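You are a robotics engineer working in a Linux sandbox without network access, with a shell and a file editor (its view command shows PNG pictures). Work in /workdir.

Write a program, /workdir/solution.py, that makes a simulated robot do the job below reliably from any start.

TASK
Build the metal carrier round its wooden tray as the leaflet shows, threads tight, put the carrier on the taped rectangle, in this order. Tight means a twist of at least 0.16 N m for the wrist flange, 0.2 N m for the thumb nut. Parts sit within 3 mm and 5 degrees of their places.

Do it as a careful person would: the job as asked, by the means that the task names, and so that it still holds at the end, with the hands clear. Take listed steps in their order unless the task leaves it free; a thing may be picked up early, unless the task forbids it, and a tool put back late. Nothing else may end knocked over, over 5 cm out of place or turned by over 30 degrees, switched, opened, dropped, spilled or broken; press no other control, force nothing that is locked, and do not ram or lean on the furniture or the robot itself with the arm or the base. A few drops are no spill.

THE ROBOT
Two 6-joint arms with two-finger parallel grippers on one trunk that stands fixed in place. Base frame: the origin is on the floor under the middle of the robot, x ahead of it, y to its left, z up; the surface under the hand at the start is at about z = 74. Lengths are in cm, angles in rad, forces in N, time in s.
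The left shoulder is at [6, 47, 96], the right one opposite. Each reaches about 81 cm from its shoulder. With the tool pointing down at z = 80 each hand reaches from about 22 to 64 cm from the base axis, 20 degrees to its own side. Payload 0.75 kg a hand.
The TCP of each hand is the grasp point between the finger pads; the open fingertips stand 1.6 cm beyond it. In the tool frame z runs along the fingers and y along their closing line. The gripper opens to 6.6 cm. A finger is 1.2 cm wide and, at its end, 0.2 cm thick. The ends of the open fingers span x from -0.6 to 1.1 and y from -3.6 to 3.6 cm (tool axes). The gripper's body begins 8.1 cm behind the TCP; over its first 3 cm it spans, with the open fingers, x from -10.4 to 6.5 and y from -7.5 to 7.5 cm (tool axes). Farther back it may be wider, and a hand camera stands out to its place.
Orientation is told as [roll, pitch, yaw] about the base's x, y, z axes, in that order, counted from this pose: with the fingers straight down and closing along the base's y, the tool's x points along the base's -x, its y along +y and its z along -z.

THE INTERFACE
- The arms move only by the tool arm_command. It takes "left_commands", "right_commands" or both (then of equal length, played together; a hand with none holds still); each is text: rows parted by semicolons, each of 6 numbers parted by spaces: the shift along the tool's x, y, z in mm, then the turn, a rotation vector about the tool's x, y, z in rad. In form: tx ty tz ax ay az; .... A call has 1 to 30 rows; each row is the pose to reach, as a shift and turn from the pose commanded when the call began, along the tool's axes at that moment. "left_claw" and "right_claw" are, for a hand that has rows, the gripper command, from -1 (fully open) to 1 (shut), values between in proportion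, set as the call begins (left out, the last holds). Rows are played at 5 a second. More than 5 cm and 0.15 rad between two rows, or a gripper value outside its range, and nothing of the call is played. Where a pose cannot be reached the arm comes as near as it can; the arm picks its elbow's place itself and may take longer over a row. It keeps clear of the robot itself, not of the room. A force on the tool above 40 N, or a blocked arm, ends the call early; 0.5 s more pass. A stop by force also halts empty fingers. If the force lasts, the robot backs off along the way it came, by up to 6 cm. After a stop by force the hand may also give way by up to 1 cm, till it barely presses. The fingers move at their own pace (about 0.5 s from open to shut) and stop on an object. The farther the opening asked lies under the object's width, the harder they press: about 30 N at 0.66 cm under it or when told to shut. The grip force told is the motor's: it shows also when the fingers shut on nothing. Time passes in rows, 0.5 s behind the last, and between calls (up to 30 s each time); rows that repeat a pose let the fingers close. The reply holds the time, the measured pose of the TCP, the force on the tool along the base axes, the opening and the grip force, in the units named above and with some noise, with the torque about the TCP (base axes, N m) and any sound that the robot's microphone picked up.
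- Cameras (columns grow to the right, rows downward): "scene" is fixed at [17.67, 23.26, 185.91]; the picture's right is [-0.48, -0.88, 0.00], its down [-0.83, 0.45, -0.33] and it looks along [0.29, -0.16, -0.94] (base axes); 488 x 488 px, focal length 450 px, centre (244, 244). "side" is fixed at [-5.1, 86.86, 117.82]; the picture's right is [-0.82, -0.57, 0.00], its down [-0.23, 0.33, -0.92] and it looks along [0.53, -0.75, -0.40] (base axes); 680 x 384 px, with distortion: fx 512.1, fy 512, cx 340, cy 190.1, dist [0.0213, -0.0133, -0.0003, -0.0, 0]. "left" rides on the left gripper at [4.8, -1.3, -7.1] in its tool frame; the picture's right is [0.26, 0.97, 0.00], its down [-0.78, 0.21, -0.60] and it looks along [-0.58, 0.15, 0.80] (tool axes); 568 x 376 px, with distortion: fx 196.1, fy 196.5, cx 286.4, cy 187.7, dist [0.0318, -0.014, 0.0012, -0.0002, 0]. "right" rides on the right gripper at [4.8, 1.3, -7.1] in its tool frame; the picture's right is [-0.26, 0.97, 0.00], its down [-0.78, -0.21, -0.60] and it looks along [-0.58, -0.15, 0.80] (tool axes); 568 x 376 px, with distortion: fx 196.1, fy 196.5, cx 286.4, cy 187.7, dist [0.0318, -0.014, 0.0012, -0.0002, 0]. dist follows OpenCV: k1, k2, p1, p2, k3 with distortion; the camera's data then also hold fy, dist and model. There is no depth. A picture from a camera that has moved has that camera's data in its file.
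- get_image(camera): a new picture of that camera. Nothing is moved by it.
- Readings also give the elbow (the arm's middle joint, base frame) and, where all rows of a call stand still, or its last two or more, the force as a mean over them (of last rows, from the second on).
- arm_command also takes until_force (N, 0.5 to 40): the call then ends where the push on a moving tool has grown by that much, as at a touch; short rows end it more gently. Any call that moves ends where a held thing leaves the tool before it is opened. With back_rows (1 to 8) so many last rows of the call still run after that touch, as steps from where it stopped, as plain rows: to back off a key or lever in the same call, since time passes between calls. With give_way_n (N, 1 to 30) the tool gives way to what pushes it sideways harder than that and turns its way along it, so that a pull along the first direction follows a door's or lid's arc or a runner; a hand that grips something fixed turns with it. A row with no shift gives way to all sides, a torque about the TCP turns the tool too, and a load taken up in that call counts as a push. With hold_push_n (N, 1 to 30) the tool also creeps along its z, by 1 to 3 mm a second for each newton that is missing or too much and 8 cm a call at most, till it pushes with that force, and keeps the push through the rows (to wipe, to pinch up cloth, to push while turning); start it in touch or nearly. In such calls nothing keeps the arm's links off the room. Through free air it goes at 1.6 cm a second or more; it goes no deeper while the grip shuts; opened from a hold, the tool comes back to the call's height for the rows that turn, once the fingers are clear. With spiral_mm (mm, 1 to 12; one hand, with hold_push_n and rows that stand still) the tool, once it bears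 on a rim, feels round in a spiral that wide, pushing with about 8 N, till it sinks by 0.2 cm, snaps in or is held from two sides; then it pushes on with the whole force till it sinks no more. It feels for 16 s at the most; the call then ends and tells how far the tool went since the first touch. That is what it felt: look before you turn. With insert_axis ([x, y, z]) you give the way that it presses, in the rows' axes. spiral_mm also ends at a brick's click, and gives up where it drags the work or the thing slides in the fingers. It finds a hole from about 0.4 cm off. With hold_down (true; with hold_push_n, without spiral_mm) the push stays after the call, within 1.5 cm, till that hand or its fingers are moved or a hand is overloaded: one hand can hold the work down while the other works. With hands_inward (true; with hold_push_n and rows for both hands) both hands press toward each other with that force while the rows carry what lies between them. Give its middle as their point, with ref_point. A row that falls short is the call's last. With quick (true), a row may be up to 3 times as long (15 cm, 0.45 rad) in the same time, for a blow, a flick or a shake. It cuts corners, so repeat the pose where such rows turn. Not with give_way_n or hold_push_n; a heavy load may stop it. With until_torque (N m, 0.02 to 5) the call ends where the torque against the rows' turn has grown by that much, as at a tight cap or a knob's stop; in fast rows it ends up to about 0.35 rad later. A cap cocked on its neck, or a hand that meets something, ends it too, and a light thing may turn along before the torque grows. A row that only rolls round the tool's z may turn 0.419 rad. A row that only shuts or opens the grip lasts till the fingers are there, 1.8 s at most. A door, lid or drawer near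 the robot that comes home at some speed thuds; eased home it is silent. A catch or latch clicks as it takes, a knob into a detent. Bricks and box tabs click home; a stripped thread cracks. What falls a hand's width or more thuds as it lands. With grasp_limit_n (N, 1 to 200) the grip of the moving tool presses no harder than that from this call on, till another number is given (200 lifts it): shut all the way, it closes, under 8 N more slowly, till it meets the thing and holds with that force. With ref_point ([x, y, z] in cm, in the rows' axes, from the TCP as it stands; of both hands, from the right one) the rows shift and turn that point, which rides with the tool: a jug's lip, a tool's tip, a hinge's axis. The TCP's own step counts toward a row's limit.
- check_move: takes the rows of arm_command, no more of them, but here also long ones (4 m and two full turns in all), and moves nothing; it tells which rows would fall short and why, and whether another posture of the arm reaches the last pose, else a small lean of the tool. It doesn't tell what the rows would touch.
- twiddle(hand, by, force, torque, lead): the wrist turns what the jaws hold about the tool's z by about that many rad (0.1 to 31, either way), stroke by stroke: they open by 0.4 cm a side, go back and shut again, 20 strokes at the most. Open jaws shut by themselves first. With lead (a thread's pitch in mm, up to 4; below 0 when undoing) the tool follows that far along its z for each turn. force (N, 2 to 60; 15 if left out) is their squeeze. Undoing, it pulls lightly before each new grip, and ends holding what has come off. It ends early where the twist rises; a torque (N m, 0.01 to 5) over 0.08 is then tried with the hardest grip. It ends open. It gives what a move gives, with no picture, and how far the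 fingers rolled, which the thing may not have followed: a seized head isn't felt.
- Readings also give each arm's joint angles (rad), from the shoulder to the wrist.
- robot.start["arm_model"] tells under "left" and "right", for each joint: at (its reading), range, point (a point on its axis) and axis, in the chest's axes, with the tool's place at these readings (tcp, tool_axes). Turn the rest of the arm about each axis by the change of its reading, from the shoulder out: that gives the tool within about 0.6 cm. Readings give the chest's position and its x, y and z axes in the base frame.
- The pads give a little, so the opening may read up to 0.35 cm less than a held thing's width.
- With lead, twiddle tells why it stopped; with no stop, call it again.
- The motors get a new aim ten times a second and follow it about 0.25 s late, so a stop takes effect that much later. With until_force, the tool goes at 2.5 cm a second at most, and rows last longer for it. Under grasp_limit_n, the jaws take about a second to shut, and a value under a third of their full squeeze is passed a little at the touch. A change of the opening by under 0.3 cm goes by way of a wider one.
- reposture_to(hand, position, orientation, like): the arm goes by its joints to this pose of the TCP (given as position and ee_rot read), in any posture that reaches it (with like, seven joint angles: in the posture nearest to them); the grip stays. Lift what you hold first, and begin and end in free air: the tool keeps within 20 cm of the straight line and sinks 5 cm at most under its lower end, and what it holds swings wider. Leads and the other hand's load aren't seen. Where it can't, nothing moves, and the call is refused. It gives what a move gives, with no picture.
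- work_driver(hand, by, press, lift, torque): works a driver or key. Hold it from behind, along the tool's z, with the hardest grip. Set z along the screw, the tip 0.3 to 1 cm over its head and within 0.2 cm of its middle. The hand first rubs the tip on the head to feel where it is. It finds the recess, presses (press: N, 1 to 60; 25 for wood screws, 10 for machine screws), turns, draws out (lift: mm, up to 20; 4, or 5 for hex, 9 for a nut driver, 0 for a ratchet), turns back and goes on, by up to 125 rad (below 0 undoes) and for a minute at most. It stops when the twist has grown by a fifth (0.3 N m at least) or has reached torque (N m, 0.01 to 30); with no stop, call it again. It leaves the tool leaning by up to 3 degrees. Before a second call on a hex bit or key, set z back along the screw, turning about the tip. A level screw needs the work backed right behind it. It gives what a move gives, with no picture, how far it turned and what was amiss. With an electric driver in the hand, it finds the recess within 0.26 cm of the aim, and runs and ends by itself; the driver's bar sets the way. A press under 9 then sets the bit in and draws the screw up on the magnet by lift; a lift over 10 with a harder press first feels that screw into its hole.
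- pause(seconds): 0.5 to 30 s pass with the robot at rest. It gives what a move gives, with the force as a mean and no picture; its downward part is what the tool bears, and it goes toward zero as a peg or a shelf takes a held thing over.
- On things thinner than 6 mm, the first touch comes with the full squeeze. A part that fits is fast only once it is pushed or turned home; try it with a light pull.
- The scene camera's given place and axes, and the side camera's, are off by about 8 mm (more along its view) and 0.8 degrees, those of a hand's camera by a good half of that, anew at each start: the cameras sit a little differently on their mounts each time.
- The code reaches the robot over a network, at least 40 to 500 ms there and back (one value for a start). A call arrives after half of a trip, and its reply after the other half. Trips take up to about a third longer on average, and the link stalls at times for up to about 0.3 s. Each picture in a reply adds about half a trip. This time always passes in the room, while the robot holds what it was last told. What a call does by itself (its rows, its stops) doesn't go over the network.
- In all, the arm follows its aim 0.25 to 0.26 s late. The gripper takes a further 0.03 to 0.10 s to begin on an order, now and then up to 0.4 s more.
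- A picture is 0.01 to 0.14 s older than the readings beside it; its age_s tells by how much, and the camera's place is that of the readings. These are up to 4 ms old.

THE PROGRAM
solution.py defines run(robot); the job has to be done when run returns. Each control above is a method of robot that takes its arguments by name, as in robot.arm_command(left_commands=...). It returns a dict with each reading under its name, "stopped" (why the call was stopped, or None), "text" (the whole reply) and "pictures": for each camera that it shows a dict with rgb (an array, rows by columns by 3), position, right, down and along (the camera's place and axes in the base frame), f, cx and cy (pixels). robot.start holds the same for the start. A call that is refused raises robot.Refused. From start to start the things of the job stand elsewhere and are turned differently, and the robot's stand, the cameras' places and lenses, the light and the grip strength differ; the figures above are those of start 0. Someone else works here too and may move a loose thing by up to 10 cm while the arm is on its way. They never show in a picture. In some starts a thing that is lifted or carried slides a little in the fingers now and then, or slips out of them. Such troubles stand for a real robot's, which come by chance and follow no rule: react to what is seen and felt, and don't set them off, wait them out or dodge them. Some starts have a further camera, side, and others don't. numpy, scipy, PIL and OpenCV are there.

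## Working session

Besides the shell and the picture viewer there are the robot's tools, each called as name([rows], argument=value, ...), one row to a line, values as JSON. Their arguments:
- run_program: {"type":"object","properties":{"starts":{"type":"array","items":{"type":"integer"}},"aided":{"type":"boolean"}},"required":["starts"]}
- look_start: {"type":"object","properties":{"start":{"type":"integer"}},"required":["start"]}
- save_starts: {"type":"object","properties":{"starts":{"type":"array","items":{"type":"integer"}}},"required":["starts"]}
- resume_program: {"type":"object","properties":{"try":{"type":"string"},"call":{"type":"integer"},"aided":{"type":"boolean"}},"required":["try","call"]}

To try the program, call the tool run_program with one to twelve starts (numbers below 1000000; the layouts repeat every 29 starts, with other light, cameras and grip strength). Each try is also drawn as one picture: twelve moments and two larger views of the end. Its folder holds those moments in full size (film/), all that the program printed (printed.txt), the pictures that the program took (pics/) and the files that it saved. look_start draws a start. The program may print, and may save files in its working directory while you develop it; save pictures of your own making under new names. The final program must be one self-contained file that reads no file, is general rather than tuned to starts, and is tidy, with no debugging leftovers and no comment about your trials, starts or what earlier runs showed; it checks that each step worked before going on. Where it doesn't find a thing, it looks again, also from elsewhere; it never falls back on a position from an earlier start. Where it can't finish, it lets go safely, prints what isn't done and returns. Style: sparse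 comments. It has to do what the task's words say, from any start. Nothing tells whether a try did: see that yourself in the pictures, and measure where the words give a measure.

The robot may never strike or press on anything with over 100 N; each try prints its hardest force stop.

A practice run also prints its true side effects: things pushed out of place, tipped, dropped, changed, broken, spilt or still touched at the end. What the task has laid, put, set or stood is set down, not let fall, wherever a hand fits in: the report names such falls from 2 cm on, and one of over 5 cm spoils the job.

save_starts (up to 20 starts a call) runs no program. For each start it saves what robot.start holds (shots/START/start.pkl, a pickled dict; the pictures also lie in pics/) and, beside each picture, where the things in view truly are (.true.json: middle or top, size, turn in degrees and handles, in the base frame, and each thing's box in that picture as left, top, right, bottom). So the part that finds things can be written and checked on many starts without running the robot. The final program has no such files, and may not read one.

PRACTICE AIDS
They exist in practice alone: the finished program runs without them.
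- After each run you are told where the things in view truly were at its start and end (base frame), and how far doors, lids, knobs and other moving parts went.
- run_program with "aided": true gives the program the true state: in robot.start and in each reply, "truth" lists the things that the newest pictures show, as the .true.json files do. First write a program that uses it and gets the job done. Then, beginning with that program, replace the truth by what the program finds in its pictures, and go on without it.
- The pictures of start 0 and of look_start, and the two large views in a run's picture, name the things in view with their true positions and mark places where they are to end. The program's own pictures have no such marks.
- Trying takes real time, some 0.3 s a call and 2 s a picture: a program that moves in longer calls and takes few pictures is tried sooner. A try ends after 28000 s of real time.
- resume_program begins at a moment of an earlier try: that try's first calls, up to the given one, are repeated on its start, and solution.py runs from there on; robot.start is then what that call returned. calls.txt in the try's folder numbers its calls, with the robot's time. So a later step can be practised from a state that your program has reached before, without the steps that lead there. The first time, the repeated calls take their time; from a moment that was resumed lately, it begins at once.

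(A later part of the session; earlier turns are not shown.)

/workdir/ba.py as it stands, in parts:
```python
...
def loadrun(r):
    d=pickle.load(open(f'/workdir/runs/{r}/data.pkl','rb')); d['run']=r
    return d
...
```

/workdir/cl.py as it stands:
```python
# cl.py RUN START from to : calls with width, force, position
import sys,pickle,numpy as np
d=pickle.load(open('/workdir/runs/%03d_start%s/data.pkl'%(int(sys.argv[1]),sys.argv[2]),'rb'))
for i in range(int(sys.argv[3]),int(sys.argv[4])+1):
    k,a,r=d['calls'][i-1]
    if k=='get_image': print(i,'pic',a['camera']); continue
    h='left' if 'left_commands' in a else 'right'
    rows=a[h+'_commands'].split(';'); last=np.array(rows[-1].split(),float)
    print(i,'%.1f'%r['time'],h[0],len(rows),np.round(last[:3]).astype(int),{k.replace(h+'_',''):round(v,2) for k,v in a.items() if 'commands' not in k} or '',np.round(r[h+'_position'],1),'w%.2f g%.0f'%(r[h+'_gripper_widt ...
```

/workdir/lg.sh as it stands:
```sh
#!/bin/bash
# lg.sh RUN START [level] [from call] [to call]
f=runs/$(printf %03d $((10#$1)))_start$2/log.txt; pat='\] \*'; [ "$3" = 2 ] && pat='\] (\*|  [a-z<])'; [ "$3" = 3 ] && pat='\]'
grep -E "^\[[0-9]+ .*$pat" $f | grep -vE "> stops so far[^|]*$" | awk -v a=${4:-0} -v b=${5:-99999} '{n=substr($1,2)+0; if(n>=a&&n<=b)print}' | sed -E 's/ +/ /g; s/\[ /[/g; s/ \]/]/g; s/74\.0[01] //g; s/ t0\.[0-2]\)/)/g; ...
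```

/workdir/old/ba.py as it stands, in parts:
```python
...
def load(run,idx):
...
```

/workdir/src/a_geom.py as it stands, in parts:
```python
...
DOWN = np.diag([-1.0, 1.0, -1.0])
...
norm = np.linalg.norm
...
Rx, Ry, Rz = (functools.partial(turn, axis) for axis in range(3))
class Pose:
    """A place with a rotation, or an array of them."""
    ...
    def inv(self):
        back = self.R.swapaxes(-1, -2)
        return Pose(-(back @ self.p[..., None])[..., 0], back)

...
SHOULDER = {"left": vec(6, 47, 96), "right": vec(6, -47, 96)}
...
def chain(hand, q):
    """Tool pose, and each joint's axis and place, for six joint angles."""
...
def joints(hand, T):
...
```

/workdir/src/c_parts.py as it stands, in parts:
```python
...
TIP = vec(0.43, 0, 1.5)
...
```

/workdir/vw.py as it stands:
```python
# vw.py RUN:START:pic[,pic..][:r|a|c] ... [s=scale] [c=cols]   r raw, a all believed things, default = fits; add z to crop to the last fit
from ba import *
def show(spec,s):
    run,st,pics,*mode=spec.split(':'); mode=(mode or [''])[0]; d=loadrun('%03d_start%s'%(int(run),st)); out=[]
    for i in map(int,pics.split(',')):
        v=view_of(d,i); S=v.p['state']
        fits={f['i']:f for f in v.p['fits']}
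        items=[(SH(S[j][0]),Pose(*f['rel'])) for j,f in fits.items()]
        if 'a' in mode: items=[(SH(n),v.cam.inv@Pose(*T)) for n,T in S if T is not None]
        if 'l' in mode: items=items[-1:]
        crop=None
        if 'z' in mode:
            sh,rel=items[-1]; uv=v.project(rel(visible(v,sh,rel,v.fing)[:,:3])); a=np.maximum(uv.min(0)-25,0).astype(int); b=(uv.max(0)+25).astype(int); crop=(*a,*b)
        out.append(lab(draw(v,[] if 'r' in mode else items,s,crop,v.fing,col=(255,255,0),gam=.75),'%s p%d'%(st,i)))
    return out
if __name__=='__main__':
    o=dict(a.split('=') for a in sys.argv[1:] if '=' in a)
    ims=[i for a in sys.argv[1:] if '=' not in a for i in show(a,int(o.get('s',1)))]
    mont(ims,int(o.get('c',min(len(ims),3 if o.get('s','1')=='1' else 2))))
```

```bash
cd /workdir && echo == 9; W=230 ./lg.sh 14 9 2 385 420 | cut -c1-230| tail -22; python cl.py 14 9 403 417
```

```text
== 9
[391 836s p107] taken w3.76 F[3. -0. -13.] inhand [-0.07 -0.00 0.08|0.4 0.4 -0.2] T[27.37 57.21 6.1] y133 t0
[399 853s p109] * set_down head (47.00 -9.50 y-30.0) -> (47.03 -9.34 74.06 y-30.1)
[399 853s p109] * take left head (47.03 -9.34 74.06 y-30.1) lean45 skew0 cost2.9
[409 881s p110] <arm_command> stops so far: 1, the hardest at 40 N | stopped in row 7 (left hand): the force on the tool passed its limit at 40 N (the readings are from after the stop); the commanded pose is now the measured one
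[410 881s p111] taken w3.77 F[-1. 2. 0.] inhand [0.02 0.05 0.03|-0.6 1.4 -0.4] T[13.58 17.4 2.3] y106 t0
[411 884s p111] <arm_command> stops so far: 2, the hardest at 40 N | stopped in row 5 (left hand): the force on the tool passed its limit at 40 N (the readings are from after the stop); the commanded pose is now the measured one
[412 886s p111] <arm_command> stops so far: 3, the hardest at 40 N | stopped in row 8 (left hand): the arm was blocked; the commanded pose is now the measured one
[413 889s p111] <arm_command> stops so far: 4, the hardest at 40 N | stopped in row 9 (left hand): the arm was blocked; the commanded pose is now the measured one
[413 889s p111] * TROUBLE the left arm is held up go<travel<bring<install<persist
[414 891s p111] <arm_command> stops so far: 5, the hardest at 40 N | stopped in row 5 (left hand): the force on the tool passed its limit at 40 N (the readings are from after the stop); the commanded pose is now the measured one
[415 893s p111] <arm_command> stops so far: 6, the hardest at 40 N | stopped in row 6 (left hand): the force on the tool passed its limit at 40 N (the readings are from after the stop); the commanded pose is now the measured one
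[416 895s p111] <arm_command> heard: thud | stops so far: 7, the hardest at 40 N | stopped in row 7 (left hand): the force on the tool passed its limit at 40 N (the readings are from after the stop); the commanded pose is now the 
[417 898s p111] <arm_command> stops so far: 8, the hardest at 40 N | stopped in row 11 (left hand): the arm was blocked; the commanded pose is now the measured one
[417 898s p111] * TROUBLE the left arm is held up go<travel<bring<install<persist
[418 900s p111] <arm_command> stops so far: 9, the hardest at 40 N | stopped in row 7 (left hand): the force on the tool passed its limit at 40 N (the readings are from after the stop); the commanded pose is now the measured one
[419 902s p111] <arm_command> stops so far: 10, the hardest at 40 N | stopped in row 5 (left hand): the force on the tool passed its limit at 40 N (the readings are from after the stop); the commanded pose is now the measured one
[420 904s p111] <arm_command> stops so far: 11, the hardest at 40 N | stopped in row 4 (left hand): the force on the tool passed its limit at 40 N (the readings are from after the stop); the commanded pose is now the measured one
403 870.7 l 11 [-164   92  210]  [47.  -7.8 80.2] w5.25 g0 [-10  16   4]  
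404 pic left
405 873.0 l 3 [-7 -1  5]  [47.1 -8.  80. ] w5.25 g0 [ 0 -2  3]  
406 874.2 l 2 [-4 -2  1]  [47.1 -7.7 79.6] w5.25 g0 [ 3 -4  3]  
407 876.7 l 8 [-18   0  23]  [47.2 -7.6 76.3] w5.25 g0 [-8 16  7]  
408 878.6 l 5 [ 9  2 -8] {'grasp_limit_n': 200, 'claw': 1.0} [47.2 -7.6 76.3] w3.75 g33 [ 1  0 -2]  
409 880.8 l 11 [ 47   5 -43]  [46.9 -7.3 76.4] w3.77 g33 [-1  2  0] stopped in row 7 (left hand): the force on the tool passed its limit a 
410 pic left
411 883.7 l 27 [  59 -172 -254]  [45.8 -7.5 76.6] w3.77 g33 [ 3 -6 -3] stopped in row 5 (left hand): the force on the tool passed its limit a 
412 886.1 l 30 [ 116  -84 -198]  [46.2 -7.5 77.7] w3.76 g33 [ 3 -5 -1] stopped in row 8 (left hand): the arm was blocked; the commanded pose  
413 888.9 l 30 [  82   65 -182]  [44.5 -7.9 77.4] w3.76 g33 [-2  0 -1] stopped in row 9 (left hand): the arm was blocked; the commanded pose  
414 890.6 l 7 [ 52   3 -53]  [44.4 -7.7 77.1] w3.76 g32 [-3  7  0] stopped in row 5 (left hand): the force on the tool passed its limit a 
415 892.6 l 27 [  43 -198 -233]  [42.9 -7.9 77. ] w3.74 g33 [0 1 0] stopped in row 6 (left hand): the force on the tool passed its limit a 
416 894.8 l 30 [  64 -195 -210]  [44.  -5.8 76.8] w3.75 g33 [-2  2 -1] stopped in row 7 (left hand): the force on the tool passed its limit a thud
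417 897.8 l 30 [ 122   -3 -173]  [43.8 -6.  78. ] w3.75 g33 [ 3 -7  0] stopped in row 11 (left hand): the arm was blocked; the commanded pose 
```

```bash
cd /workdir && echo == 7; W=200 ./lg.sh 14 7 2 133 170 | head -30; python cl.py 14 7 139 153; echo == 10;  W=170 ./lg.sh 14 10 2 0 500 | grep -A7 "c.*w2.14" | head -14
```

```text
== 7
[134 272s p51] * drag (47.76 -6.80 y-9.2) for (38.00 15.00 y51.2) -> (38.52 14.25 73.89 y48.5 t0.3) [([38.6, 14.2, 82.9], 50.0)]
[134 272s p51] * STEP 4 the cartridges
[134 272s p51] * take left cartridge (39.98 39.07 75.37 y-96.2) lean0 skew0 cost0.0
[143 291s p52] <arm_command> stops so far: 1, the hardest at 40 N | stopped in row 2 (left hand): the force on the tool passed its limit at 40 N (the readings are from after the stop); the commanded p
[143 291s p52] * TROUBLE the fingers miss the cartridge grasp<take<fetch<install<persist
[144 293s p52] * take left cartridge (43.34 38.67 75.51 y-96.0) lean0 skew0 cost0.0
[158 311s p54] taken w1.74 F[0. 1. -9.] inhand [0.18 0.03 0.14] T[21.9 11.93 5.4] y-53 t90
[161 320s p55] sight cartridge [0.23 -0.18 4.50|-0.0 -0.3 -0.4] w1.74 F[-11. 11. 1.] T[0.16 -6.96 6.3] y94 t91
[163 322s p56] sight cartridge [0.24 -0.19 2.93|-0.0 -0.3 -0.1] w1.74 F[3. -3. 3.] T[0.16 -6.96 4.7] y95 t91
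[163 322s p56] aligned [0.24 -0.19 2.93|-0.0 -0.3 -0.1]
[165 326s p56] dipped [0.05 -0.03 1.49|0.0 0.2 -0.2] w1.74 F[-2. 1. 2.] T[0.03 -6.81 3.3] y97 t92
[167 330s p56] lower True calls 2 [0.02 -0.15 0.14|0.0 -0.1 0.2] w1.74 F[-12. 10. 3.] T[0.02 -6.95 2.] y96 t92
[168 330s p57] sight cartridge [-0.01 -0.13 0.28|0.0 0.3 -0.2] w1.74 F[-12. 10. 3.] T[0.02 -6.95 2.] y96 t92
139 pic left
140 287.4 l 3 [ 1 -5 11]  [39.  39.2 78.3] w2.93 g0 [1 0 4]  
141 289.1 l 5 [ 1  1 16]  [39.1 39.3 76.7] w2.90 g0 [ 0  0 10]  
142 290.2 l 2 [ 0  3 -1]  [39.1 39.3 76.7] w2.89 g0 [-6  2 14]  
143 291.2 l 5 [ 0  2 -7] {'grasp_limit_n': 200, 'claw': 1.0} [39.2 39.3 76.8] w2.31 g0 [-1  1  0] stopped in row 2 (left hand): the force on the tool passed its limit a 
144 293.2 l 6 [ -3   7 -39]  [39.4 39.2 79.8] w2.33 g0 [-1  0 -8]  
145 294.6 l 3 [ 0 -2  2] {'claw': 0.12} [39.4 39.1 79.8] w2.93 g0 [-1 -1 -6]  
146 296.2 l 4 [ 0 25 11]  [42.2 38.9 79.5] w2.93 g0 [-5  0  3]  
147 pic left
148 298.1 l 3 [-1  7 10]  [42.6 38.8 78.4] w2.93 g0 [-9  2  4]  
149 299.3 l 2 [ 1 -4  2]  [42.4 38.8 78.3] w2.93 g0 [-11   2   1]  
150 301.0 l 5 [ 1  0 18]  [42.6 38.8 76.8] w2.93 g0 [3 0 6]  
151 302.2 l 2 [ 1  1 -1]  [42.6 38.8 76.8] w2.88 g0 [-9  1  4]  
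152 303.3 l 2 [0 0 0]  [42.6 38.8 76.8] w2.95 g0 [-9  2  4]  
153 304.5 l 2 [0 0 0]  [42.6 38.8 76.8] w2.90 g0 [-6  1  3]  
== 10
[355 677s p103] sight cartridge [-0.29 -0.15 2.34|0.0 -4.7 0.3] w2.14 F[-6. 8. 1.] T[0.3 2.98 1.7] y-87 t91
[358 681s p104] sight cartridge [-0.17 -0.19 2.85|0.0 -2.4 0.2] w2.14 F[8. -9. -3.] T[0.3 2.98 1.7] y-87 t91
[358 681s p104] aligned [-0.17 -0.19 2.85|0.0 -2.4 0.2]
[361 686s p104] dipped [0.05 -0.01 1.39|0.0 -0.8 0.0] w2.14 F[-0. 0. 4.] T[0.3 2.98 1.7] y-87 t91
[363 689s p104] lower True calls 2 [-0.01 -0.10 0.02|-0.0 0.1 0.2] w2.14 F[1. -1. 6.] T[0.3 2.98 1.7] y-87 t91
[364 689s p105] sight cartridge [0.93 -0.04 1.10|0.0 -3.4 1.1] w2.14 F[1. -1. 6.] T[0.3 2.98 1.7] y-87 t91
[366 692s p106] sight cartridge [0.75 -0.14 2.09|0.0 -3.9 0.0] w2.14 F[-2. 1. -9.] T[0.3 2.98 1.7] y-87 t91
[369 695s p107] sight cartridge [-0.09 -0.20 2.88|0.0 -2.0 0.3] w2.14 F[2. -2. 6.] T[0.3 2.98 1.7] y-87 t91
[369 695s p107] aligned [-0.09 -0.20 2.88|0.0 -2.0 0.3]
[371 699s p107] dipped [0.05 0.17 1.31|0.0 -0.8 0.2] w2.14 F[-5. 3. 3.] T[0.3 2.98 1.7] y-87 t91
[374 704s p107] lower True calls 3 [0.17 -0.06 -0.27|0.0 -0.2 0.2] w2.14 F[0. 1. 4.] T[0.3 2.98 1.7] y-87 t91
[375 704s p108] sight cartridge [-0.31 0.02 0.80|0.1 -3.0 2.1] w2.14 F[0. 1. 4.] T[0.3 2.98 1.7] y-87 t91
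[377 707s p109] sight cartridge [-0.26 -0.25 3.66|0.0 -4.3 0.1] w2.14 F[-2. -2. -8.] T[0.3 2.98 1.7] y-87 t91
[379 709s p110] sight cartridge [0.02 -0.15 2.78|0.0 -1.8 0.6] w2.14 F[2. -2. 6.] T[0.3 2.98 1.7] y-87 t91
```

```bash
cd /workdir && python vw.py 14:9:108,109,110:r 14:7:51:r c=2 && ls runs/014_start9/film; python - <<'E'
import pickle,numpy as np
d=pickle.load(open('/workdir/runs/014_start9/data.pkl','rb'))
for i in range(402,436):
    k,a,r=d['calls'][i-1]
    if k!='get_image': print(i,np.round(r['left_joint angles'],2),np.round(r['left_position'],1),r['left_gripper_width'],np.round(r['right_position']),[(t['centre'],t['yaw'],t['tilt']) for t in r['truth'] if 'head' in t['name']])
E
```

```text
00_0s.png
01_47s.png
02_92s.png
03_150s.png
04_251s.png
05_351s.png
06_542s.png
07_726s.png
08_893s.png
09_1101s.png
10_1194s.png
11_1306s.png
402 [ 1.02  0.46  0.    1.1  -0.61  0.92 -2.48] [ 45.4  -0.3 107.6] 5.25 [ 31. -55. 104.] [([47.2, -8.9, 76.3], -29.0, 0)]
403 [ 1.03  1.02  0.    0.96 -0.68  0.58 -2.14] [47.  -7.8 80.2] 5.25 [ 31. -55. 104.] [([47.2, -8.9, 76.3], -29.0, 0)]
405 [ 1.03  1.03  0.    0.96 -0.7   0.56 -2.12] [47.1 -8.  80. ] 5.25 [ 31. -54. 104.] [([47.2, -8.9, 76.3], -29.0, 0)]
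406 [ 1.03  1.03  0.    0.97 -0.72  0.57 -2.1 ] [47.1 -7.7 79.6] 5.25 [ 31. -54. 104.] [([47.2, -8.9, 76.3], -29.0, 0)]
407 [ 1.03  1.1   0.    0.94 -0.75  0.54 -2.05] [47.2 -7.6 76.3] 5.25 [ 31. -54. 104.] [([47.2, -8.9, 76.3], -29.0, 0)]
408 [ 1.03  1.1   0.    0.94 -0.75  0.54 -2.05] [47.2 -7.6 76.3] 3.75 [ 31. -54. 104.] [([47.3, -8.8, 76.3], -29.0, 0)]
409 [ 1.03  1.08  0.    0.96 -0.72  0.55 -2.08] [46.9 -7.3 76.4] 3.77 [ 31. -55. 104.] [([47.0, -8.4, 76.3], -29.0, 0)]
411 [ 1.04  1.08  0.    0.96 -0.71  0.58 -2.09] [45.8 -7.5 76.6] 3.77 [ 31. -55. 104.] [([46.0, -8.6, 76.5], -29.0, 1)]
412 [ 1.04  1.08  0.    0.91 -0.64  0.65 -2.18] [46.2 -7.5 77.7] 3.76 [ 31. -54. 104.] [([46.4, -8.6, 77.7], -29.0, 2)]
413 [ 1.07  1.07  0.    0.91 -0.62  0.7  -2.19] [44.5 -7.9 77.4] 3.76 [ 31. -54. 104.] [([44.7, -8.9, 77.4], -29.0, 4)]
414 [ 1.07  1.07  0.    0.92 -0.61  0.69 -2.19] [44.4 -7.7 77.1] 3.76 [ 31. -54. 104.] [([44.6, -8.7, 77.0], -29.0, 4)]
415 [ 1.09  1.07  0.    0.92 -0.6   0.74 -2.2 ] [42.9 -7.9 77. ] 3.74 [ 31. -54. 104.] [([43.1, -8.9, 76.8], -29.0, 5)]
416 [ 1.07  1.07  0.    0.91 -0.6   0.81 -2.07] [44.  -5.8 76.8] 3.75 [ 31. -54. 104.] [([44.4, -6.8, 76.7], -20.0, 3)]
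417 [ 1.08  1.07  0.    0.86 -0.56  0.88 -2.12] [43.8 -6.  78. ] 3.75 [ 31. -54. 104.] [([44.2, -6.8, 77.9], -19.0, 5)]
418 [ 1.08  1.07  0.    0.86 -0.55  0.9  -2.14] [43.5 -5.6 77.7] 3.75 [ 31. -54. 104.] [([43.9, -6.4, 77.6], -20.0, 7)]
419 [ 1.07  1.07  0.    0.87 -0.53  0.92 -2.17] [43.6 -4.8 77.2] 3.77 [ 31. -54. 104.] [([43.9, -5.6, 77.0], -20.0, 6)]
420 [ 1.06  1.07  0.    0.88 -0.52  0.92 -2.17] [43.7 -4.6 77.1] 3.77 [ 31. -54. 104.] [([44.0, -5.4, 76.9], -20.0, 7)]
421 [ 1.06  1.06  0.    0.88 -0.52  0.91 -2.17] [43.6 -4.7 77.1] 3.77 [ 31. -54. 104.] [([44.0, -5.5, 76.9], -20.0, 6)]
422 [ 1.06  1.06  0.    0.87 -0.5   0.95 -2.2 ] [43.3 -4.4 77.4] 3.77 [ 31. -54. 104.] [([43.7, -5.2, 77.2], -20.0, 7)]
423 [ 1.06  1.06  0.    0.88 -0.49  0.96 -2.21] [43.3 -3.9 77.2] 3.78 [ 31. -54. 104.] [([43.6, -4.7, 76.9], -20.0, 7)]
424 [ 1.05  1.06  0.    0.88 -0.47  0.97 -2.24] [43.5 -3.4 77.1] 3.78 [ 31. -54. 104.] [([43.9, -4.1, 76.8], -20.0, 8)]
425 [ 1.05  1.06  0.    0.88 -0.47  0.98 -2.23] [43.4 -3.3 77.1] 3.79 [ 31. -54. 104.] [([43.8, -4.1, 76.9], -19.0, 8)]
426 [ 1.05  1.05  0.    0.87 -0.45  1.01 -2.26] [43.2 -3.1 77.5] 3.79 [ 31. -54. 104.] [([43.6, -3.8, 77.2], -20.0, 9)]
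427 [ 1.05  1.05  0.    0.85 -0.43  1.06 -2.29] [42.8 -2.7 77.9] 3.79 [ 31. -54. 104.] [([43.2, -3.5, 77.6], -20.0, 11)]
428 [ 1.04  1.04  0.    0.86 -0.42  1.07 -2.3 ] [42.8 -2.4 77.9] 3.79 [ 31. -54. 104.] [([43.2, -3.1, 77.6], -19.0, 11)]
429 [ 1.04  1.04  0.    0.86 -0.4   1.08 -2.31] [42.7 -2.3 78.1] 3.79 [ 31. -54. 104.] [([43.1, -3.0, 77.8], -19.0, 11)]
430 [ 1.05  1.03  0.    0.84 -0.39  1.12 -2.32] [42.3 -2.1 78.6] 3.79 [ 31. -54. 104.] [([42.7, -2.9, 78.3], -19.0, 12)]
431 [ 1.05  1.03  0.    0.84 -0.39  1.12 -2.32] [42.2 -2.2 78.7] 3.79 [ 31. -54. 104.] [([42.6, -2.9, 78.3], -19.0, 12)]
432 [ 1.08  1.02  0.    0.85 -0.43  1.22 -2.15] [40.6 -1.6 79.7] 3.79 [ 31. -54. 104.] [([41.1, -2.2, 79.4], -10.0, 13)]
433 [ 1.08  0.74  0.    0.83 -0.58  1.49 -1.83] [42.1  2.6 97.6] 3.79 [ 31. -54. 104.] [([42.5, 2.1, 97.6], 13.0, 7)]
434 [ 0.98  0.6   0.    1.13 -0.69  1.59 -1.32] [43.8 13.6 97.3] 3.79 [ 31. -54. 104.] [([44.2, 13.5, 97.5], 45.0, 13)]
435 [ 0.98  0.6   0.    1.13 -0.69  1.59 -1.32] [43.8 13.7 97.3] 3.79 [ 31. -54. 104.] [([44.2, 13.5, 97.5], 45.0, 13)]
```

View /workdir/v/a.png

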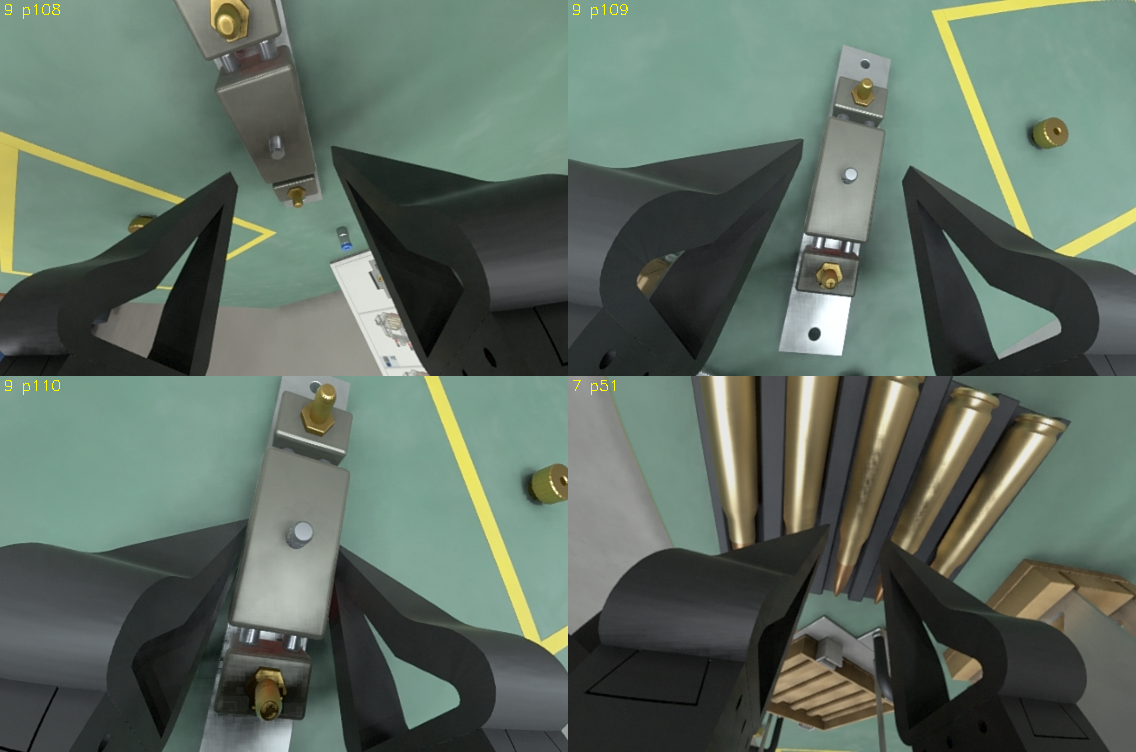

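```bash
cd /workdir && python - <<'E'
from ba import *
im=cv2.imread('runs/014_start9/film/08_893s.png'); print(im.shape)
cv2.imwrite('v/a.png',cv2.resize(im[130:400,120:440],None,fx=3,fy=3,interpolation=cv2.INTER_CUBIC))
d=loadrun('014_start9')
for i in (402,403,408,409,412,416,420,425,430,432,433):
    k,a,r=d['calls'][i-1]
    print(i,[(t['name'][:5],t['centre'],t['yaw'],t['tilt']) for t in r['truth'] if t['name'] in('carrier','thumb nut')],r['left_elbow'],r['left_moment'])
E
```

```text
(400, 640, 3)
402 [('carri', [43.8, 14.0, 82.9], -135.0, 0), ('thumb', [33.7, -5.2, 74.7], 40.0, 0), ('thumb', [45.9, -27.9, 74.7], 33.0, 0)] [15.6, 30.79, 120.14] [0.01, 0.15, 0.09]
403 [('carri', [43.8, 14.0, 82.9], -135.0, 0), ('thumb', [33.7, -5.2, 74.7], 40.0, 0), ('thumb', [45.9, -27.9, 74.7], 33.0, 0)] [20.76, 22.61, 106.58] [0.23, 0.04, 0.13]
408 [('carri', [43.8, 14.0, 82.9], -135.0, 0), ('thumb', [33.7, -5.2, 74.7], 40.0, 0), ('thumb', [45.9, -27.9, 74.7], 33.0, 0)] [21.23, 21.82, 104.28] [-0.08, -0.04, -0.12]
409 [('carri', [43.8, 14.0, 82.9], -135.0, 0), ('thumb', [33.7, -5.2, 74.7], 40.0, 0), ('thumb', [45.9, -27.9, 74.7], 33.0, 0)] [20.97, 21.9, 104.81] [-0.01, 0.13, 0.04]
412 [('carri', [43.8, 14.0, 82.9], -135.0, 0), ('thumb', [33.4, -5.3, 74.7], 40.0, 0), ('thumb', [45.9, -27.9, 74.7], 33.0, 0)] [20.63, 21.78, 104.74] [0.21, 0.18, 0.17]
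416 [('carri', [43.8, 14.0, 82.9], -135.0, 0), ('thumb', [-2.9, -4.9, 0.7], 164.0, 180), ('thumb', [45.9, -27.9, 74.7], 33.0, 0)] [19.97, 21.59, 105.12] [0.23, 0.02, 0.08]
420 [('carri', [43.8, 14.0, 82.9], -135.0, 0), ('thumb', [-2.9, -4.9, 0.7], 164.0, 180), ('thumb', [45.9, -27.9, 74.7], 33.0, 0)] [20.16, 21.48, 105.48] [0.14, 0.13, 0.06]
425 [('carri', [43.8, 14.0, 82.9], -135.0, 0), ('thumb', [-2.9, -4.9, 0.7], 164.0, 180), ('thumb', [45.9, -27.9, 74.7], 33.0, 0)] [20.51, 21.95, 105.64] [0.19, 0.0, 0.07]
430 [('carri', [43.8, 14.2, 82.9], -136.0, 0), ('thumb', [-2.9, -4.9, 0.7], 164.0, 180), ('thumb', [45.9, -27.9, 74.7], 33.0, 0)] [20.1, 21.83, 106.15] [-0.21, -0.19, -0.02]
432 [('carri', [43.8, 14.2, 82.9], -136.0, 0), ('thumb', [-2.9, -4.9, 0.7], 164.0, 180), ('thumb', [45.9, -27.9, 74.7], 33.0, 0)] [19.41, 21.66, 106.6] [0.24, -0.02, 0.08]
433 [('carri', [43.8, 14.2, 82.9], -136.0, 0), ('thumb', [-2.9, -4.9, 0.7], 164.0, 180), ('thumb', [45.9, -27.9, 74.7], 33.0, 0)] [17.48, 25.29, 114.42] [-0.26, 0.07, -0.13]
```

View /workdir/v/a.png

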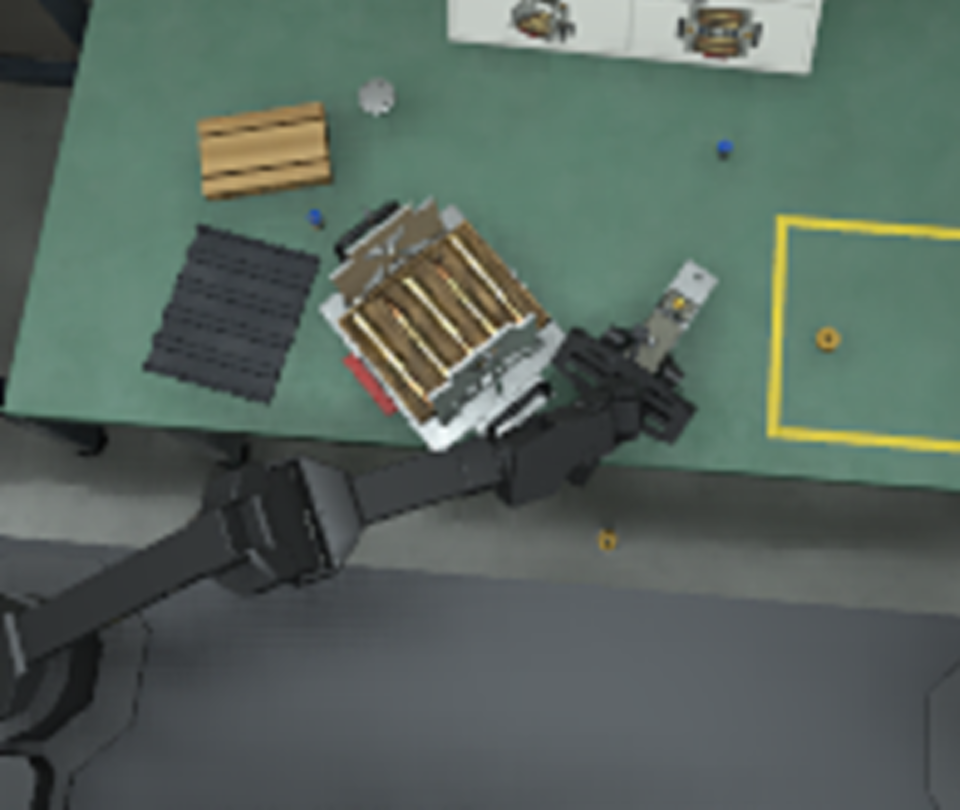

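```bash
cd /workdir && cat > sl.py <<'E'
from ba import *
import glob,re
def tool(d,r,h):
    ro,pi,ya=r[h+'_ee_rot']; T=Pose(r[h+'_position'],Rz(ya)@Ry(pi)@Rx(ro)@DOWN); q=joints(h,T); return q,chain(h,q+d['x'][h][:6])
runs=sorted(glob.glob('runs/%s_start*'%sys.argv[1]))
for run in runs:
    d=loadrun(run.split('/')[1]); held={}; out=[]; mx=0; tot=0
    for i,(k,a,r) in enumerate(d['calls']):
        if k=='get_image' or not r.get('truth'): continue
        h='left' if 'left_commands' in a else 'right'
        q,(T,ax,pts)=tool(d,r,h)
        if a.get(h+'_claw',1)<.99 : held.pop(h,None)
        if a.get(h+'_claw',0)>.99 and h not in held:
            t=min(r['truth'],key=lambda t:norm((np.array(t.get('centre',t.get('top')))-T(TIP)))-(8 if 'plate' in t['name'] and T.p[2]>86 and T.p[2]<91 and r[h+'_gripper_width']<.9 else 0)-(8 if 'tray' in t['name'] and r[h+'_gripper_width']<.6 and T.p[2]<80 else 0)-(20 if t['name']=='carrier' and .7<r[h+'_gripper_width']<1.3 else 0))
            held[h]=[t['name'],np.array(t['centre']),T.inv(np.array(t['centre'])),t['tilt'],r['time'],t['centre'][2]]; continue
        if h in held and held[h][0]!='carrier':
            n,c,rel,tilt,t0,z0=held[h]; C=[t for t in r['truth'] if t['name']==n]
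            if not C: continue
            t=min(C,key=lambda t:norm(np.array(t['centre'])-T(rel))); new=T.inv(np.array(t['centre'])); dd=T.R@(new-rel)
            if norm(dd)>(.9 if 'plate' in n or 'tray' in n else .55) or abs(t['tilt']-tilt)>4: out.append('%d %s +%.0fs z%.0f d%s t%d>%d w%.2f'%(i+1,n.split()[-1],r['time']-t0,T.p[2],np.round(dd,1),tilt,t['tilt'],r[h+'_gripper_width']))
            held[h][2]=new; held[h][3]=t['tilt']
            if r[h+'_gripper_width']<.1: held.pop(h)
            if 'head' in n and not r['stopped'] and t['centre'][2]>z0+1:
                rr=[norm((p-SHOULDER[h])[:2]) for p in (pts[2],pts[3],T.p)]; mx=max(mx,6*np.dot(rr,(.016,.016,.009))+.045*rr[2])
    print(run[5:],'headtorque %.1f'%mx,' | '.join(out)[:900])
E
python sl.py 014
```

```text
014_start1 headtorque 13.4 59 tray +13s z83 d[-1.2 -0.2 -0.2] t1>1 w0.34 | 72 tray +36s z78 d[-0.1 -0.  -0. ] t3>8 w0.34 | 78 tray +56s z77 d[ 0.1 -0.   0. ] t9>3 w0.34 | 114 cartridge +11s z83 d[-1.2  0.3 -0.1] t91>91 w1.72 | 162 cartridge +11s z94 d[-0.8  0.6 -0. ] t91>101 w1.73 | 163 cartridge +15s z82 d[-0.2  0.5  0.1] t101>91 w1.73 | 215 cartridge +11s z82 d[-1.2  0.6 -0.1] t91>90 w1.77 | 241 plate +9s z94 d[-0.4 -0.3 -0.2] t0>7 w0.34 | 312 plate +166s z92 d[-0.   0.  -0.1] t5>0 w0.36 | 315 plate +170s z91 d[0. 0. 0.] t0>5 w0.36 | 335 plate +213s z92 d[-0.  0. -0.] t5>0 w0.36 | 338 plate +217s z91 d[ 0.1  0.  -0. ] t0>5 w0.36 | 342 plate +222s z92 d[ 0. -0.  0.] t5>0 w0.36 | 345 plate +226s z91 d[ 0.  0. -0.] t0>5 w0.36 | 358 plate +259s z92 d[0.1 0.  0.1] t5>0 w0.36 | 361 plate +262s z91 d[-0.   0.  -0.1] t0>5 w0.36 | 507 plate +598s z91 d[0.  0.1 0. ] t7>2 w0.33 | 524 plate +636s z91 d[ 0. -0. -0.] t0>7 w0.
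014_start10 headtorque 0.0 92 nut +9s z79 d[-0.6 -0.3  0. ] t0>0 w2.43 | 107 nut +10s z81 d[-0.5 -0.3 -0.1] t0>12 w2.41 | 108 nut +12s z79 d[-0.1 -0.2  0. ] t12>0 w2.41 | 139 tray +12s z98 d[-0.3 -0.1 -1. ] t1>2 w0.34 | 170 coupler +6s z79 d[-0.5 -0.2 -0. ] t1>1 w1.46 | 191 nut +10s z91 d[-0.7  0.2  0.1] t0>12 w2.42 | 192 nut +14s z79 d[-0.2  0.4 -0.2] t12>0 w2.42 | 229 cartridge +10s z85 d[-0.6  0.1 -0.1] t91>87 w1.74 | 260 cartridge +18s z78 d[-0.   0.1 -0.2] t92>98 w1.77 | 280 cartridge +50s z78 d[ 0.  -0.  -0.2] t95>101 w1.79 | 283 cartridge +59s z78 d[-0.  -0.   0.2] t101>96 w1.79 | 300 cartridge +10s z91 d[-0.6 -0.3 -0.1] t91>88 w1.73 | 333 cartridge +16s z78 d[ 0.1  0.1 -0.2] t95>101 w1.78 | 339 cartridge +35s z78 d[-0.  -0.   0.2] t101>96 w1.78 | 352 cartridge +3s z81 d[-0.2  0.1 -4. ] t91>91 w2.14 | 354 cartridge +8s z85 d[ 2.1 -2.1 -4. ] t91>91 w2.14 | 356 cartridge +10s z86 d[-0.1  0.1 -1.1] t91>91 w2.1
014_start11 headtorque 14.2 71 tray +12s z91 d[-0.3  0.2 -0.1] t1>6 w0.34 | 72 tray +15s z82 d[-0.  -0.1  0.1] t6>0 w0.34 | 139 cartridge +7s z81 d[-0.1  0.6  0.1] t90>92 w1.74 | 145 cartridge +15s z78 d[-0.   0.  -0.1] t93>100 w1.74 | 164 cartridge +10s z81 d[ 0.7 -0.6 -0. ] t91>89 w1.83 | 208 cartridge +10s z82 d[ 0.6 -0.6 -0.1] t91>89 w1.77 | 230 cartridge +50s z77 d[-0.   0.  -0.2] t86>91 w1.76 | 319 plate +10s z100 d[ 0.1 -0.6  0.3] t0>35 w0.36 | 320 plate +15s z93 d[0.2 0.3 0.1] t35>1 w0.36 | 468 nut +9s z96 d[ 0.9 -0.2 -0. ] t0>0 w2.44 | 477 nut +20s z93 d[ 0.  -0.   0.2] t1>14 w2.43 | 480 nut +24s z95 d[ 0.  -0.  -0.1] t13>6 w2.43 | 482 nut +26s z94 d[-0. -0.  0.] t6>1 w2.43 | 485 nut +30s z93 d[0.  0.  0.1] t1>6 w2.42 | 486 nut +32s z92 d[-0. -0. -0.] t6>0 w2.42 | 519 nut +4s z92 d[ 0.4 -0.7 -0.1] t0>0 w2.43 | 534 nut +8s z79 d[-0.5 -0.2  0.2] t1>1 w2.47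 | 688 nut +11s z92 d[-0.4  0.5 -0. ] t0>0 w2.23 | 73
014_start12 headtorque 0.0 132 tray +14s z101 d[1.4 0.4 0. ] t1>4 w0.31 | 164 nut +10s z78 d[ 0.8  0.6 -0.2] t0>1 w2.47 | 217 cartridge +3s z81 d[-0.2  0.2 -4. ] t91>91 w0.00
014_start14 headtorque 0.0 51 tray +15s z102 d[-0.2  0.   0. ] t1>10 w0.35 | 52 tray +18s z81 d[-0.  -0.2 -0.1] t10>1 w0.35 | 133 cartridge +10s z85 d[ 1.  -0.4  0. ] t91>90 w1.77 | 141 cartridge +20s z78 d[ 0.1 -0.  -0.2] t92>99 w1.77 | 185 cartridge +10s z100 d[ 1.1 -0.5 -0. ] t91>90 w1.74 | 237 plate +10s z110 d[ 0.7 -0.8 -0. ] t0>5 w0.36 | 238 plate +14s z102 d[0.1 0.2 2.9] t5>9 w0.03
014_start16 headtorque 0.0 96 tray +44s z77 d[-0.  -0.1 -0.6] t6>0 w0.31 | 202 cartridge +10s z85 d[-0.9 -0.1 -0. ] t91>90 w1.79 | 232 cartridge +18s z78 d[-0.  0. -0.] t93>98 w1.76 | 234 cartridge +22s z77 d[-0. -0. -0.] t101>96 w1.76 | 239 cartridge +29s z80 d[ 0.   0.  -0.1] t96>91 w1.76 | 246 cartridge +38s z78 d[-0.  0. -0.] t94>100 w1.76 | 247 cartridge +40s z77 d[-0.  0.  0.] t100>95 w1.76 | 273 cartridge +7s z98 d[  0.1  10.3 -20.9] t91>90 w0.01
014_start3 headtorque 13.7 78 tray +52s z78 d[ 0.1 -0.   0. ] t9>0 w0.32 | 151 cartridge +9s z81 d[ 0.2 -0.6 -0.1] t91>90 w1.78 | 294 cartridge +10s z81 d[ 0.2 -0.6 -0.3] t91>91 w1.76 | 519 nut +9s z81 d[ 0.4 -0.3 -0.1] t0>41 w2.50 | 520 nut +12s z79 d[0.2 0.1 0. ] t41>1 w2.50 | 725 flange +10s z92 d[ 0.4 -0.3  0.3] t1>46 w4.03 | 726 flange +13s z80 d[ 0.1 -0.3  0.2] t46>0 w4.03 | 846 coupler +8s z80 d[ 0.6 -0.2  0.1] t1>1 w1.33
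014_start4 headtorque 11.9 140 cartridge +10s z81 d[-0.9  0.2  0. ] t91>89 w1.79 | 171 cartridge +15s z79 d[ 0.  -0.1 -0.2] t90>95 w1.76 | 172 cartridge +17s z78 d[-0.1  0.1 -0.1] t95>101 w1.76 | 176 cartridge +28s z77 d[-0.  -0.   0.2] t101>95 w1.76 | 181 cartridge +34s z80 d[ 0. -0. -0.] t95>90 w1.76 | 195 cartridge +50s z78 d[ 0.  -0.   0.1] t92>85 w1.76 | 206 cartridge +76s z80 d[0. 0. 0.] t85>91 w1.76 | 211 cartridge +82s z78 d[-0.  -0.  -0.1] t91>96 w1.76 | 212 cartridge +84s z78 d[-0.  0. -0.] t96>101 w1.76 | 213 cartridge +86s z77 d[-0.  -0.   0.1] t101>95 w1.76 | 229 cartridge +10s z82 d[-0.9  0.3 -0.2] t91>93 w1.83 | 306 plate +3s z94 d[ 0.3  1.6 -4.5] t4>0 w0.02
014_start6 headtorque 0.0 156 cartridge +10s z95 d[-1.6  1.2  0.1] t91>88 w1.78 | 157 cartridge +15s z81 d[-1.2  0.7  0. ] t88>91 w1.78 | 202 cartridge +11s z100 d[-0.3  2.   0. ] t91>85 w1.70 | 225 cartridge +7s z81 d[-0.7 -0.3  0.1] t91>90 w1.77 | 248 cartridge +9s z81 d[ 0.4  2.3 -3.5] t91>85 w0.03
014_start7 headtorque 14.7 112 flange +8s z81 d[-0.9  0.7  0.1] t0>1 w4.01 | 144 cartridge +2s z80 d[-0.2  0.1 -3. ] t91>91 w2.33 | 159 cartridge +10s z84 d[-1.2  0.9  0.1] t90>91 w1.74 | 186 cartridge +10s z81 d[-0.1 -0.6  0. ] t91>90 w1.82 | 235 cartridge +10s z91 d[-1.3  0.6  0.2] t90>91 w1.74 | 258 cartridge +8s z81 d[-0.1 -0.6 -0. ] t91>90 w1.78 | 278 cartridge +3s z81 d[-0.5  0.1 -4.1] t91>91 w1.83 | 280 cartridge +9s z84 d[ 1.  -1.5 -2.8] t91>91 w1.83 | 282 cartridge +11s z82 d[-0.1  0.1  1.9] t91>91 w1.83 | 288 cartridge +19s z81 d[ 0.4 -0.4  1.2] t91>91 w1.83 | 393 head +11s z101 d[-0.6  0.7 -0.1] t1>14 w3.76 | 394 head +13s z97 d[-0.   0.3  0.1] t14>1 w3.76 | 428 nut +9s z96 d[-0.4 -0.4 -0. ] t1>1 w2.48 | 473 nut +4s z92 d[-0.7  0.6 -0.1] t0>0 w2.50 | 488 nut +10s z88 d[-0.7 -0.1  0.3] t1>1 w2.45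 | 509 nut +10s z97 d[-0.4  0.7 -0.2] t1>1 w2.44 | 529 nut +4s z93 d[-0.1  0.6  0. ] t0>0 w2.49 | 723 flange +
014_start8 headtorque 0.0 98 tray +67s z81 d[-0.1  0.  -0. ] t9>0 w0.35 | 119 tray +112s z80 d[0.  0.  0.1] t9>0 w0.35 | 139 tray +160s z78 d[-0.6 -0.5  4. ] t9>24 w0.81 | 140 tray +162s z77 d[-0.3  0.   0.8] t24>30 w0.85 | 142 tray +166s z78 d[ 1.1 -0.  -3.2] t34>13 w0.52 | 143 tray +169s z77 d[-0.8  0.2  2.9] t13>30 w0.73 | 146 tray +175s z78 d[ 0.6 -0.3 -1.7] t30>19 w0.53 | 147 tray +176s z77 d[-0.5  0.2  1.5] t19>29 w0.64 | 150 tray +182s z79 d[ 0.7 -0.  -2.9] t28>10 w0.41 | 151 tray +184s z77 d[-0.1  0.3  0.7] t10>15 w0.44 | 154 tray +190s z78 d[ 0.1 -0.2 -1.4] t16>7 w0.41 | 155 tray +192s z77 d[-0.2  0.2  2.1] t7>17 w0.66
014_start9 headtorque 14.4 79 tray +12s z92 d[ 0.3 -0.  -0.3] t1>6 w0.32 | 80 tray +14s z82 d[-0.   0.2  0. ] t6>1 w0.32 | 96 tray +50s z78 d[ 0.1 -0.2 -0.1] t9>2 w0.32 | 161 cartridge +22s z78 d[-0.1 -0.1  0. ] t96>101 w1.70 | 173 cartridge +51s z80 d[0. 0. 0.] t97>92 w1.70 | 178 cartridge +59s z78 d[-0.1 -0.  -0. ] t92>98 w1.70 | 182 cartridge +71s z77 d[0. 0. 0.] t101>96 w1.70 | 198 cartridge +10s z81 d[-0.   0.5 -0.2] t91>89 w1.80 | 274 cartridge +24s z78 d[ 0.1 -0.1 -0.3] t95>100 w1.77 | 285 cartridge +54s z79 d[0.  0.1 0.1] t101>92 w1.77 | 289 cartridge +61s z79 d[-0.1  0.  -0.3] t92>97 w1.77 | 296 cartridge +83s z78 d[0.  0.  0.3] t101>96 w1.77 | 392 head +10s z80 d[-0.7  0.  -0.1] t0>1 w3.76 | 433 head +56s z98 d[-0.1 -0.2  0. ] t13>7 w3.79 | 434 head +61s z98 d[-0.1  0.1  0.1] t7>13 w3.79 | 439 head +72s z96 d[-0. -0. -0.] t13>2 w3.79
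```

```bash
cd /workdir && W=150 ./lg.sh 14 3 2 141 263 | grep -v settle | head -42; W=120 ./lg.sh 14 7 2 385 395 | head -5; python cl.py 14 7 388 394
```

```text
[141 264s p45] * installed cartridge [0.23 0.26 -0.01|-0.0 0.8 0.6] T[0.32 -6.5 1.7] y92 t91
[141 264s p45] * take left cartridge (39.79 41.34 75.37 y-86.4) lean0 skew0 cost0.0
[150 279s p47] taken w1.78 F[-3. 2. -9.] inhand [0.14 -0.01 0.12] T[-17.59 -22.1 5.2] y148 t91
[152 286s p48] sight cartridge [-0.03 0.01 4.14|-0.0 -0.4 -0.5] w1.78 F[-8. 10. 2.] T[0.14 -3.39 5.8] y-91 t90
[154 288s p49] sight cartridge [-0.43 0.03 2.81|0.0 -2.0 0.1] w1.78 F[1. -4. 2.] T[0.22 -3.45 4.4] y-90 t90
[154 288s p49] aligned [-0.43 0.03 2.81|0.0 -2.0 0.1]
[156 291s p49] dipped [-0.11 0.28 1.25|0.0 -0.6 0.1] w1.78 F[-6. 7. 1.] T[-0.03 -3.76 2.8] y-85 t91
[158 294s p49] lower True calls 2 [-0.03 -0.12 0.12|-0.0 0.0 0.3] w1.78 F[-3. 4. 6.] T[-0.14 -3.42 1.7] y-82 t92
[159 294s p50] sight cartridge [-0.23 -0.06 0.32|-0.0 1.2 0.0] w1.78 F[-3. 4. 6.] T[-0.14 -3.42 1.7] y-82 t92
[161 297s p51] sight cartridge [-0.24 -0.02 2.81|-0.0 0.1 0.3] w1.78 F[-2. 1. -8.] T[-0.14 -3.42 4.3] y-83 t92
[161 297s p51] aligned [-0.24 -0.02 2.81|-0.0 0.1 0.3]
[163 301s p51] dipped [0.01 0.15 1.32|0.0 -0.6 0.2] w1.78 F[-5. 6. 3.] T[-0.33 -3.65 2.8] y-88 t90
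[168 313s p51] feel [-0.05 -0.23 0.59|0.0 -0.1 0.1] -> [-0.21 0.01 0.27|0.0 -0.1 0.4] w1.78 F[-2. 1. 4.]
[169 315s p51] lower True calls 6 [-0.16 -0.32 0.17|-0.0 0.2 0.1] w1.78 F[-11. 10. 11.] T[-0.17 -3.14 1.7] y-87 t91
[170 315s p52] sight cartridge [-0.34 -0.11 0.42|-0.0 1.4 0.2] w1.78 F[-11. 10. 11.] T[-0.17 -3.14 1.7] y-87 t91
[172 317s p53] sight cartridge [-0.34 -0.01 2.87|-0.0 0.5 0.5] w1.78 F[-0. 3. -9.] T[-0.22 -3.35 4.2] y-88 t91
[172 317s p53] aligned [-0.34 -0.01 2.87|-0.0 0.5 0.5]
[176 323s p53] dipped [-0.12 0.22 1.36|0.0 -0.1 0.0] w1.78 F[-6. 6. 4.] T[-0.33 -3.65 2.7] y-92 t89
[180 334s p53] feel [-0.16 -0.25 0.75|0.0 0.2 -0.0] -> [-0.31 0.01 0.43|0.0 0.4 -0.1] w1.78 F[2. -2. 9.]
[183 343s p53] feel [-0.24 -0.20 0.34|-0.0 0.0 0.1] -> [-0.32 -0.13 0.33|-0.0 0.2 0.3] w1.78 F[-5. 4. 8.]
[184 344s p53] lower False calls 8 [-0.29 -0.17 0.31|-0.0 0.2 0.2] w1.78 F[1. -4. 17.] T[-0.16 -3.28 1.7] y-87 t91
[186 346s p54] sight cartridge [-0.51 -0.06 2.74|0.0 -0.4 0.3] w1.78 F[-2. 2. -9.] T[-0.16 -3.28 4.] y-86 t91
[186 346s p54] aligned [-0.51 -0.06 2.74|0.0 -0.4 0.3]
[188 350s p54] dipped [-0.07 -0.00 1.47|0.0 -0.3 0.2] w1.78 F[-2. 3. 5.] T[-0.56 -3.46 2.8] y-90 t90
[192 361s p54] feel [0.04 -0.40 0.79|-0.0 0.0 0.1] -> [-0.12 -0.34 0.75|-0.0 0.1 0.2] w1.78 F[2. -1. 10.]
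[195 370s p54] feel [-0.11 -0.39 0.73|-0.0 0.1 0.1] -> [-0.35 -0.27 0.45|-0.0 0.2 0.2] w1.78 F[1. -3. 7.]
[196 372s p54] lower False calls 8 [-0.33 -0.32 0.44|0.0 0.3 -0.1] w1.78 F[-8. 4. 14.] T[-0.31 -3.15 1.9] y-93 t89
[198 374s p55] sight cartridge [-0.10 -0.18 2.49|-0.0 -3.3 -0.6] w1.78 F[-2. 1. -8.] T[-0.25 -3.07 4.1] y-93 t89
[198 374s p55] aligned [-0.10 -0.18 2.49|-0.0 -3.3 -0.6]
[205 382s p55] dipped [0.01 0.26 1.34|0.0 -0.3 0.1] w1.78 F[-3. 4. 3.] T[-0.33 -3.65 3.] y-81 t92
[208 387s p55] lower True calls 3 [-0.03 -0.12 0.10|0.0 0.1 -0.1] w1.78 F[-9. 8. 8.] T[-0.3 -3.29 1.9] y-94 t89
[209 387s p56] sight cartridge [-0.28 -0.03 0.48|-0.0 -2.1 -0.1] w1.78 F[-9. 8. 8.] T[-0.3 -3.29 1.9] y-94 t89
[211 390s p57] sight cartridge [-0.21 -0.01 3.06|0.0 -2.5 0.2] w1.78 F[-0. 1. -9.] T[-0.3 -3.29 4.5] y-94 t89
[213 392s p58] sight cartridge [-0.01 0.03 2.85|-0.0 0.7 0.2] w1.78 F[-8. 6. 1.] T[-0.5 -3.38 4.3] y-85 t91
[213 392s p58] aligned [-0.01 0.03 2.85|-0.0 0.7 0.2]
[218 398s p58] dipped [0.00 0.04 1.43|0.0 0.2 -0.1] w1.78 F[0. 0. 5.] T[-0.42 -3.45 2.8] y-88 t90
[223 410s p58] feel [-0.11 -0.35 0.66|0.0 0.1 -0.1] -> [-0.20 -0.09 0.40|0.0 -0.0 0.1] w1.77 F[-4. 4. 8.]
[226 419s p58] feel [-0.18 -0.21 0.40|0.0 0.3 -0.2] -> [-0.21 -0.19 0.39|-0.0 0.6 0.1] w1.77 F[-2. 3. 8.]
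[227 421s p58] lower False calls 9 [-0.19 -0.26 0.36|-0.0 0.2 0.3] w1.77 F[1. 2. 21.] T[-0.23 -3.21 1.8] y-90 t90
[229 423s p59] sight cartridge [0.25 -0.08 2.34|-0.0 -0.7 -0.1] w1.78 F[-2. 2. -8.] T[-0.3 -3.29 4.1] y-91 t90
[229 423s p59] aligned [0.25 -0.08 2.34|-0.0 -0.7 -0.1]
[231 427s p59] dipped [0.22 0.11 1.40|-0.0 -0.3 -0.3] w1.78 F[1. -2. 3.] T[-0.2 -3.49 3.2] y-89 t90
[392 749s p112] taken w3.76 F[-1. 1. -10.] inhand [0.00 0.03 0.09|-0.4 -0.4 0.3] T[-20.27 -15.75 6.3] y56 t1
388 743.2 l 8 [22  1 39]  [38.1 -9.9 76.6] w5.24 g0 [-8 13  4]  
389 744.4 l 2 [-4  1 -8]  [38.1 -9.9 76.4] w5.24 g0 [ 4 -7 -2]  
390 746.1 l 5 [-3  0 -1] {'grasp_limit_n': 200, 'claw': 1.0} [38.1 -9.9 76.4] w3.76 g26 [-3  6  0]  
391 749.3 l 12 [-39   0 -55]  [ 38.2 -10.   80.4] w3.76 g26 [ -1   1 -10]  
392 pic left
393 757.1 l 30 [  82   32 -238]  [ 36.6   8.5 100.4] w3.76 g26 [ 2 -1  0]  
394 759.2 l 7 [-22  64  45]  [38.6 15.5 96.9] w3.76 g26 [ 1 -2  0]  
```

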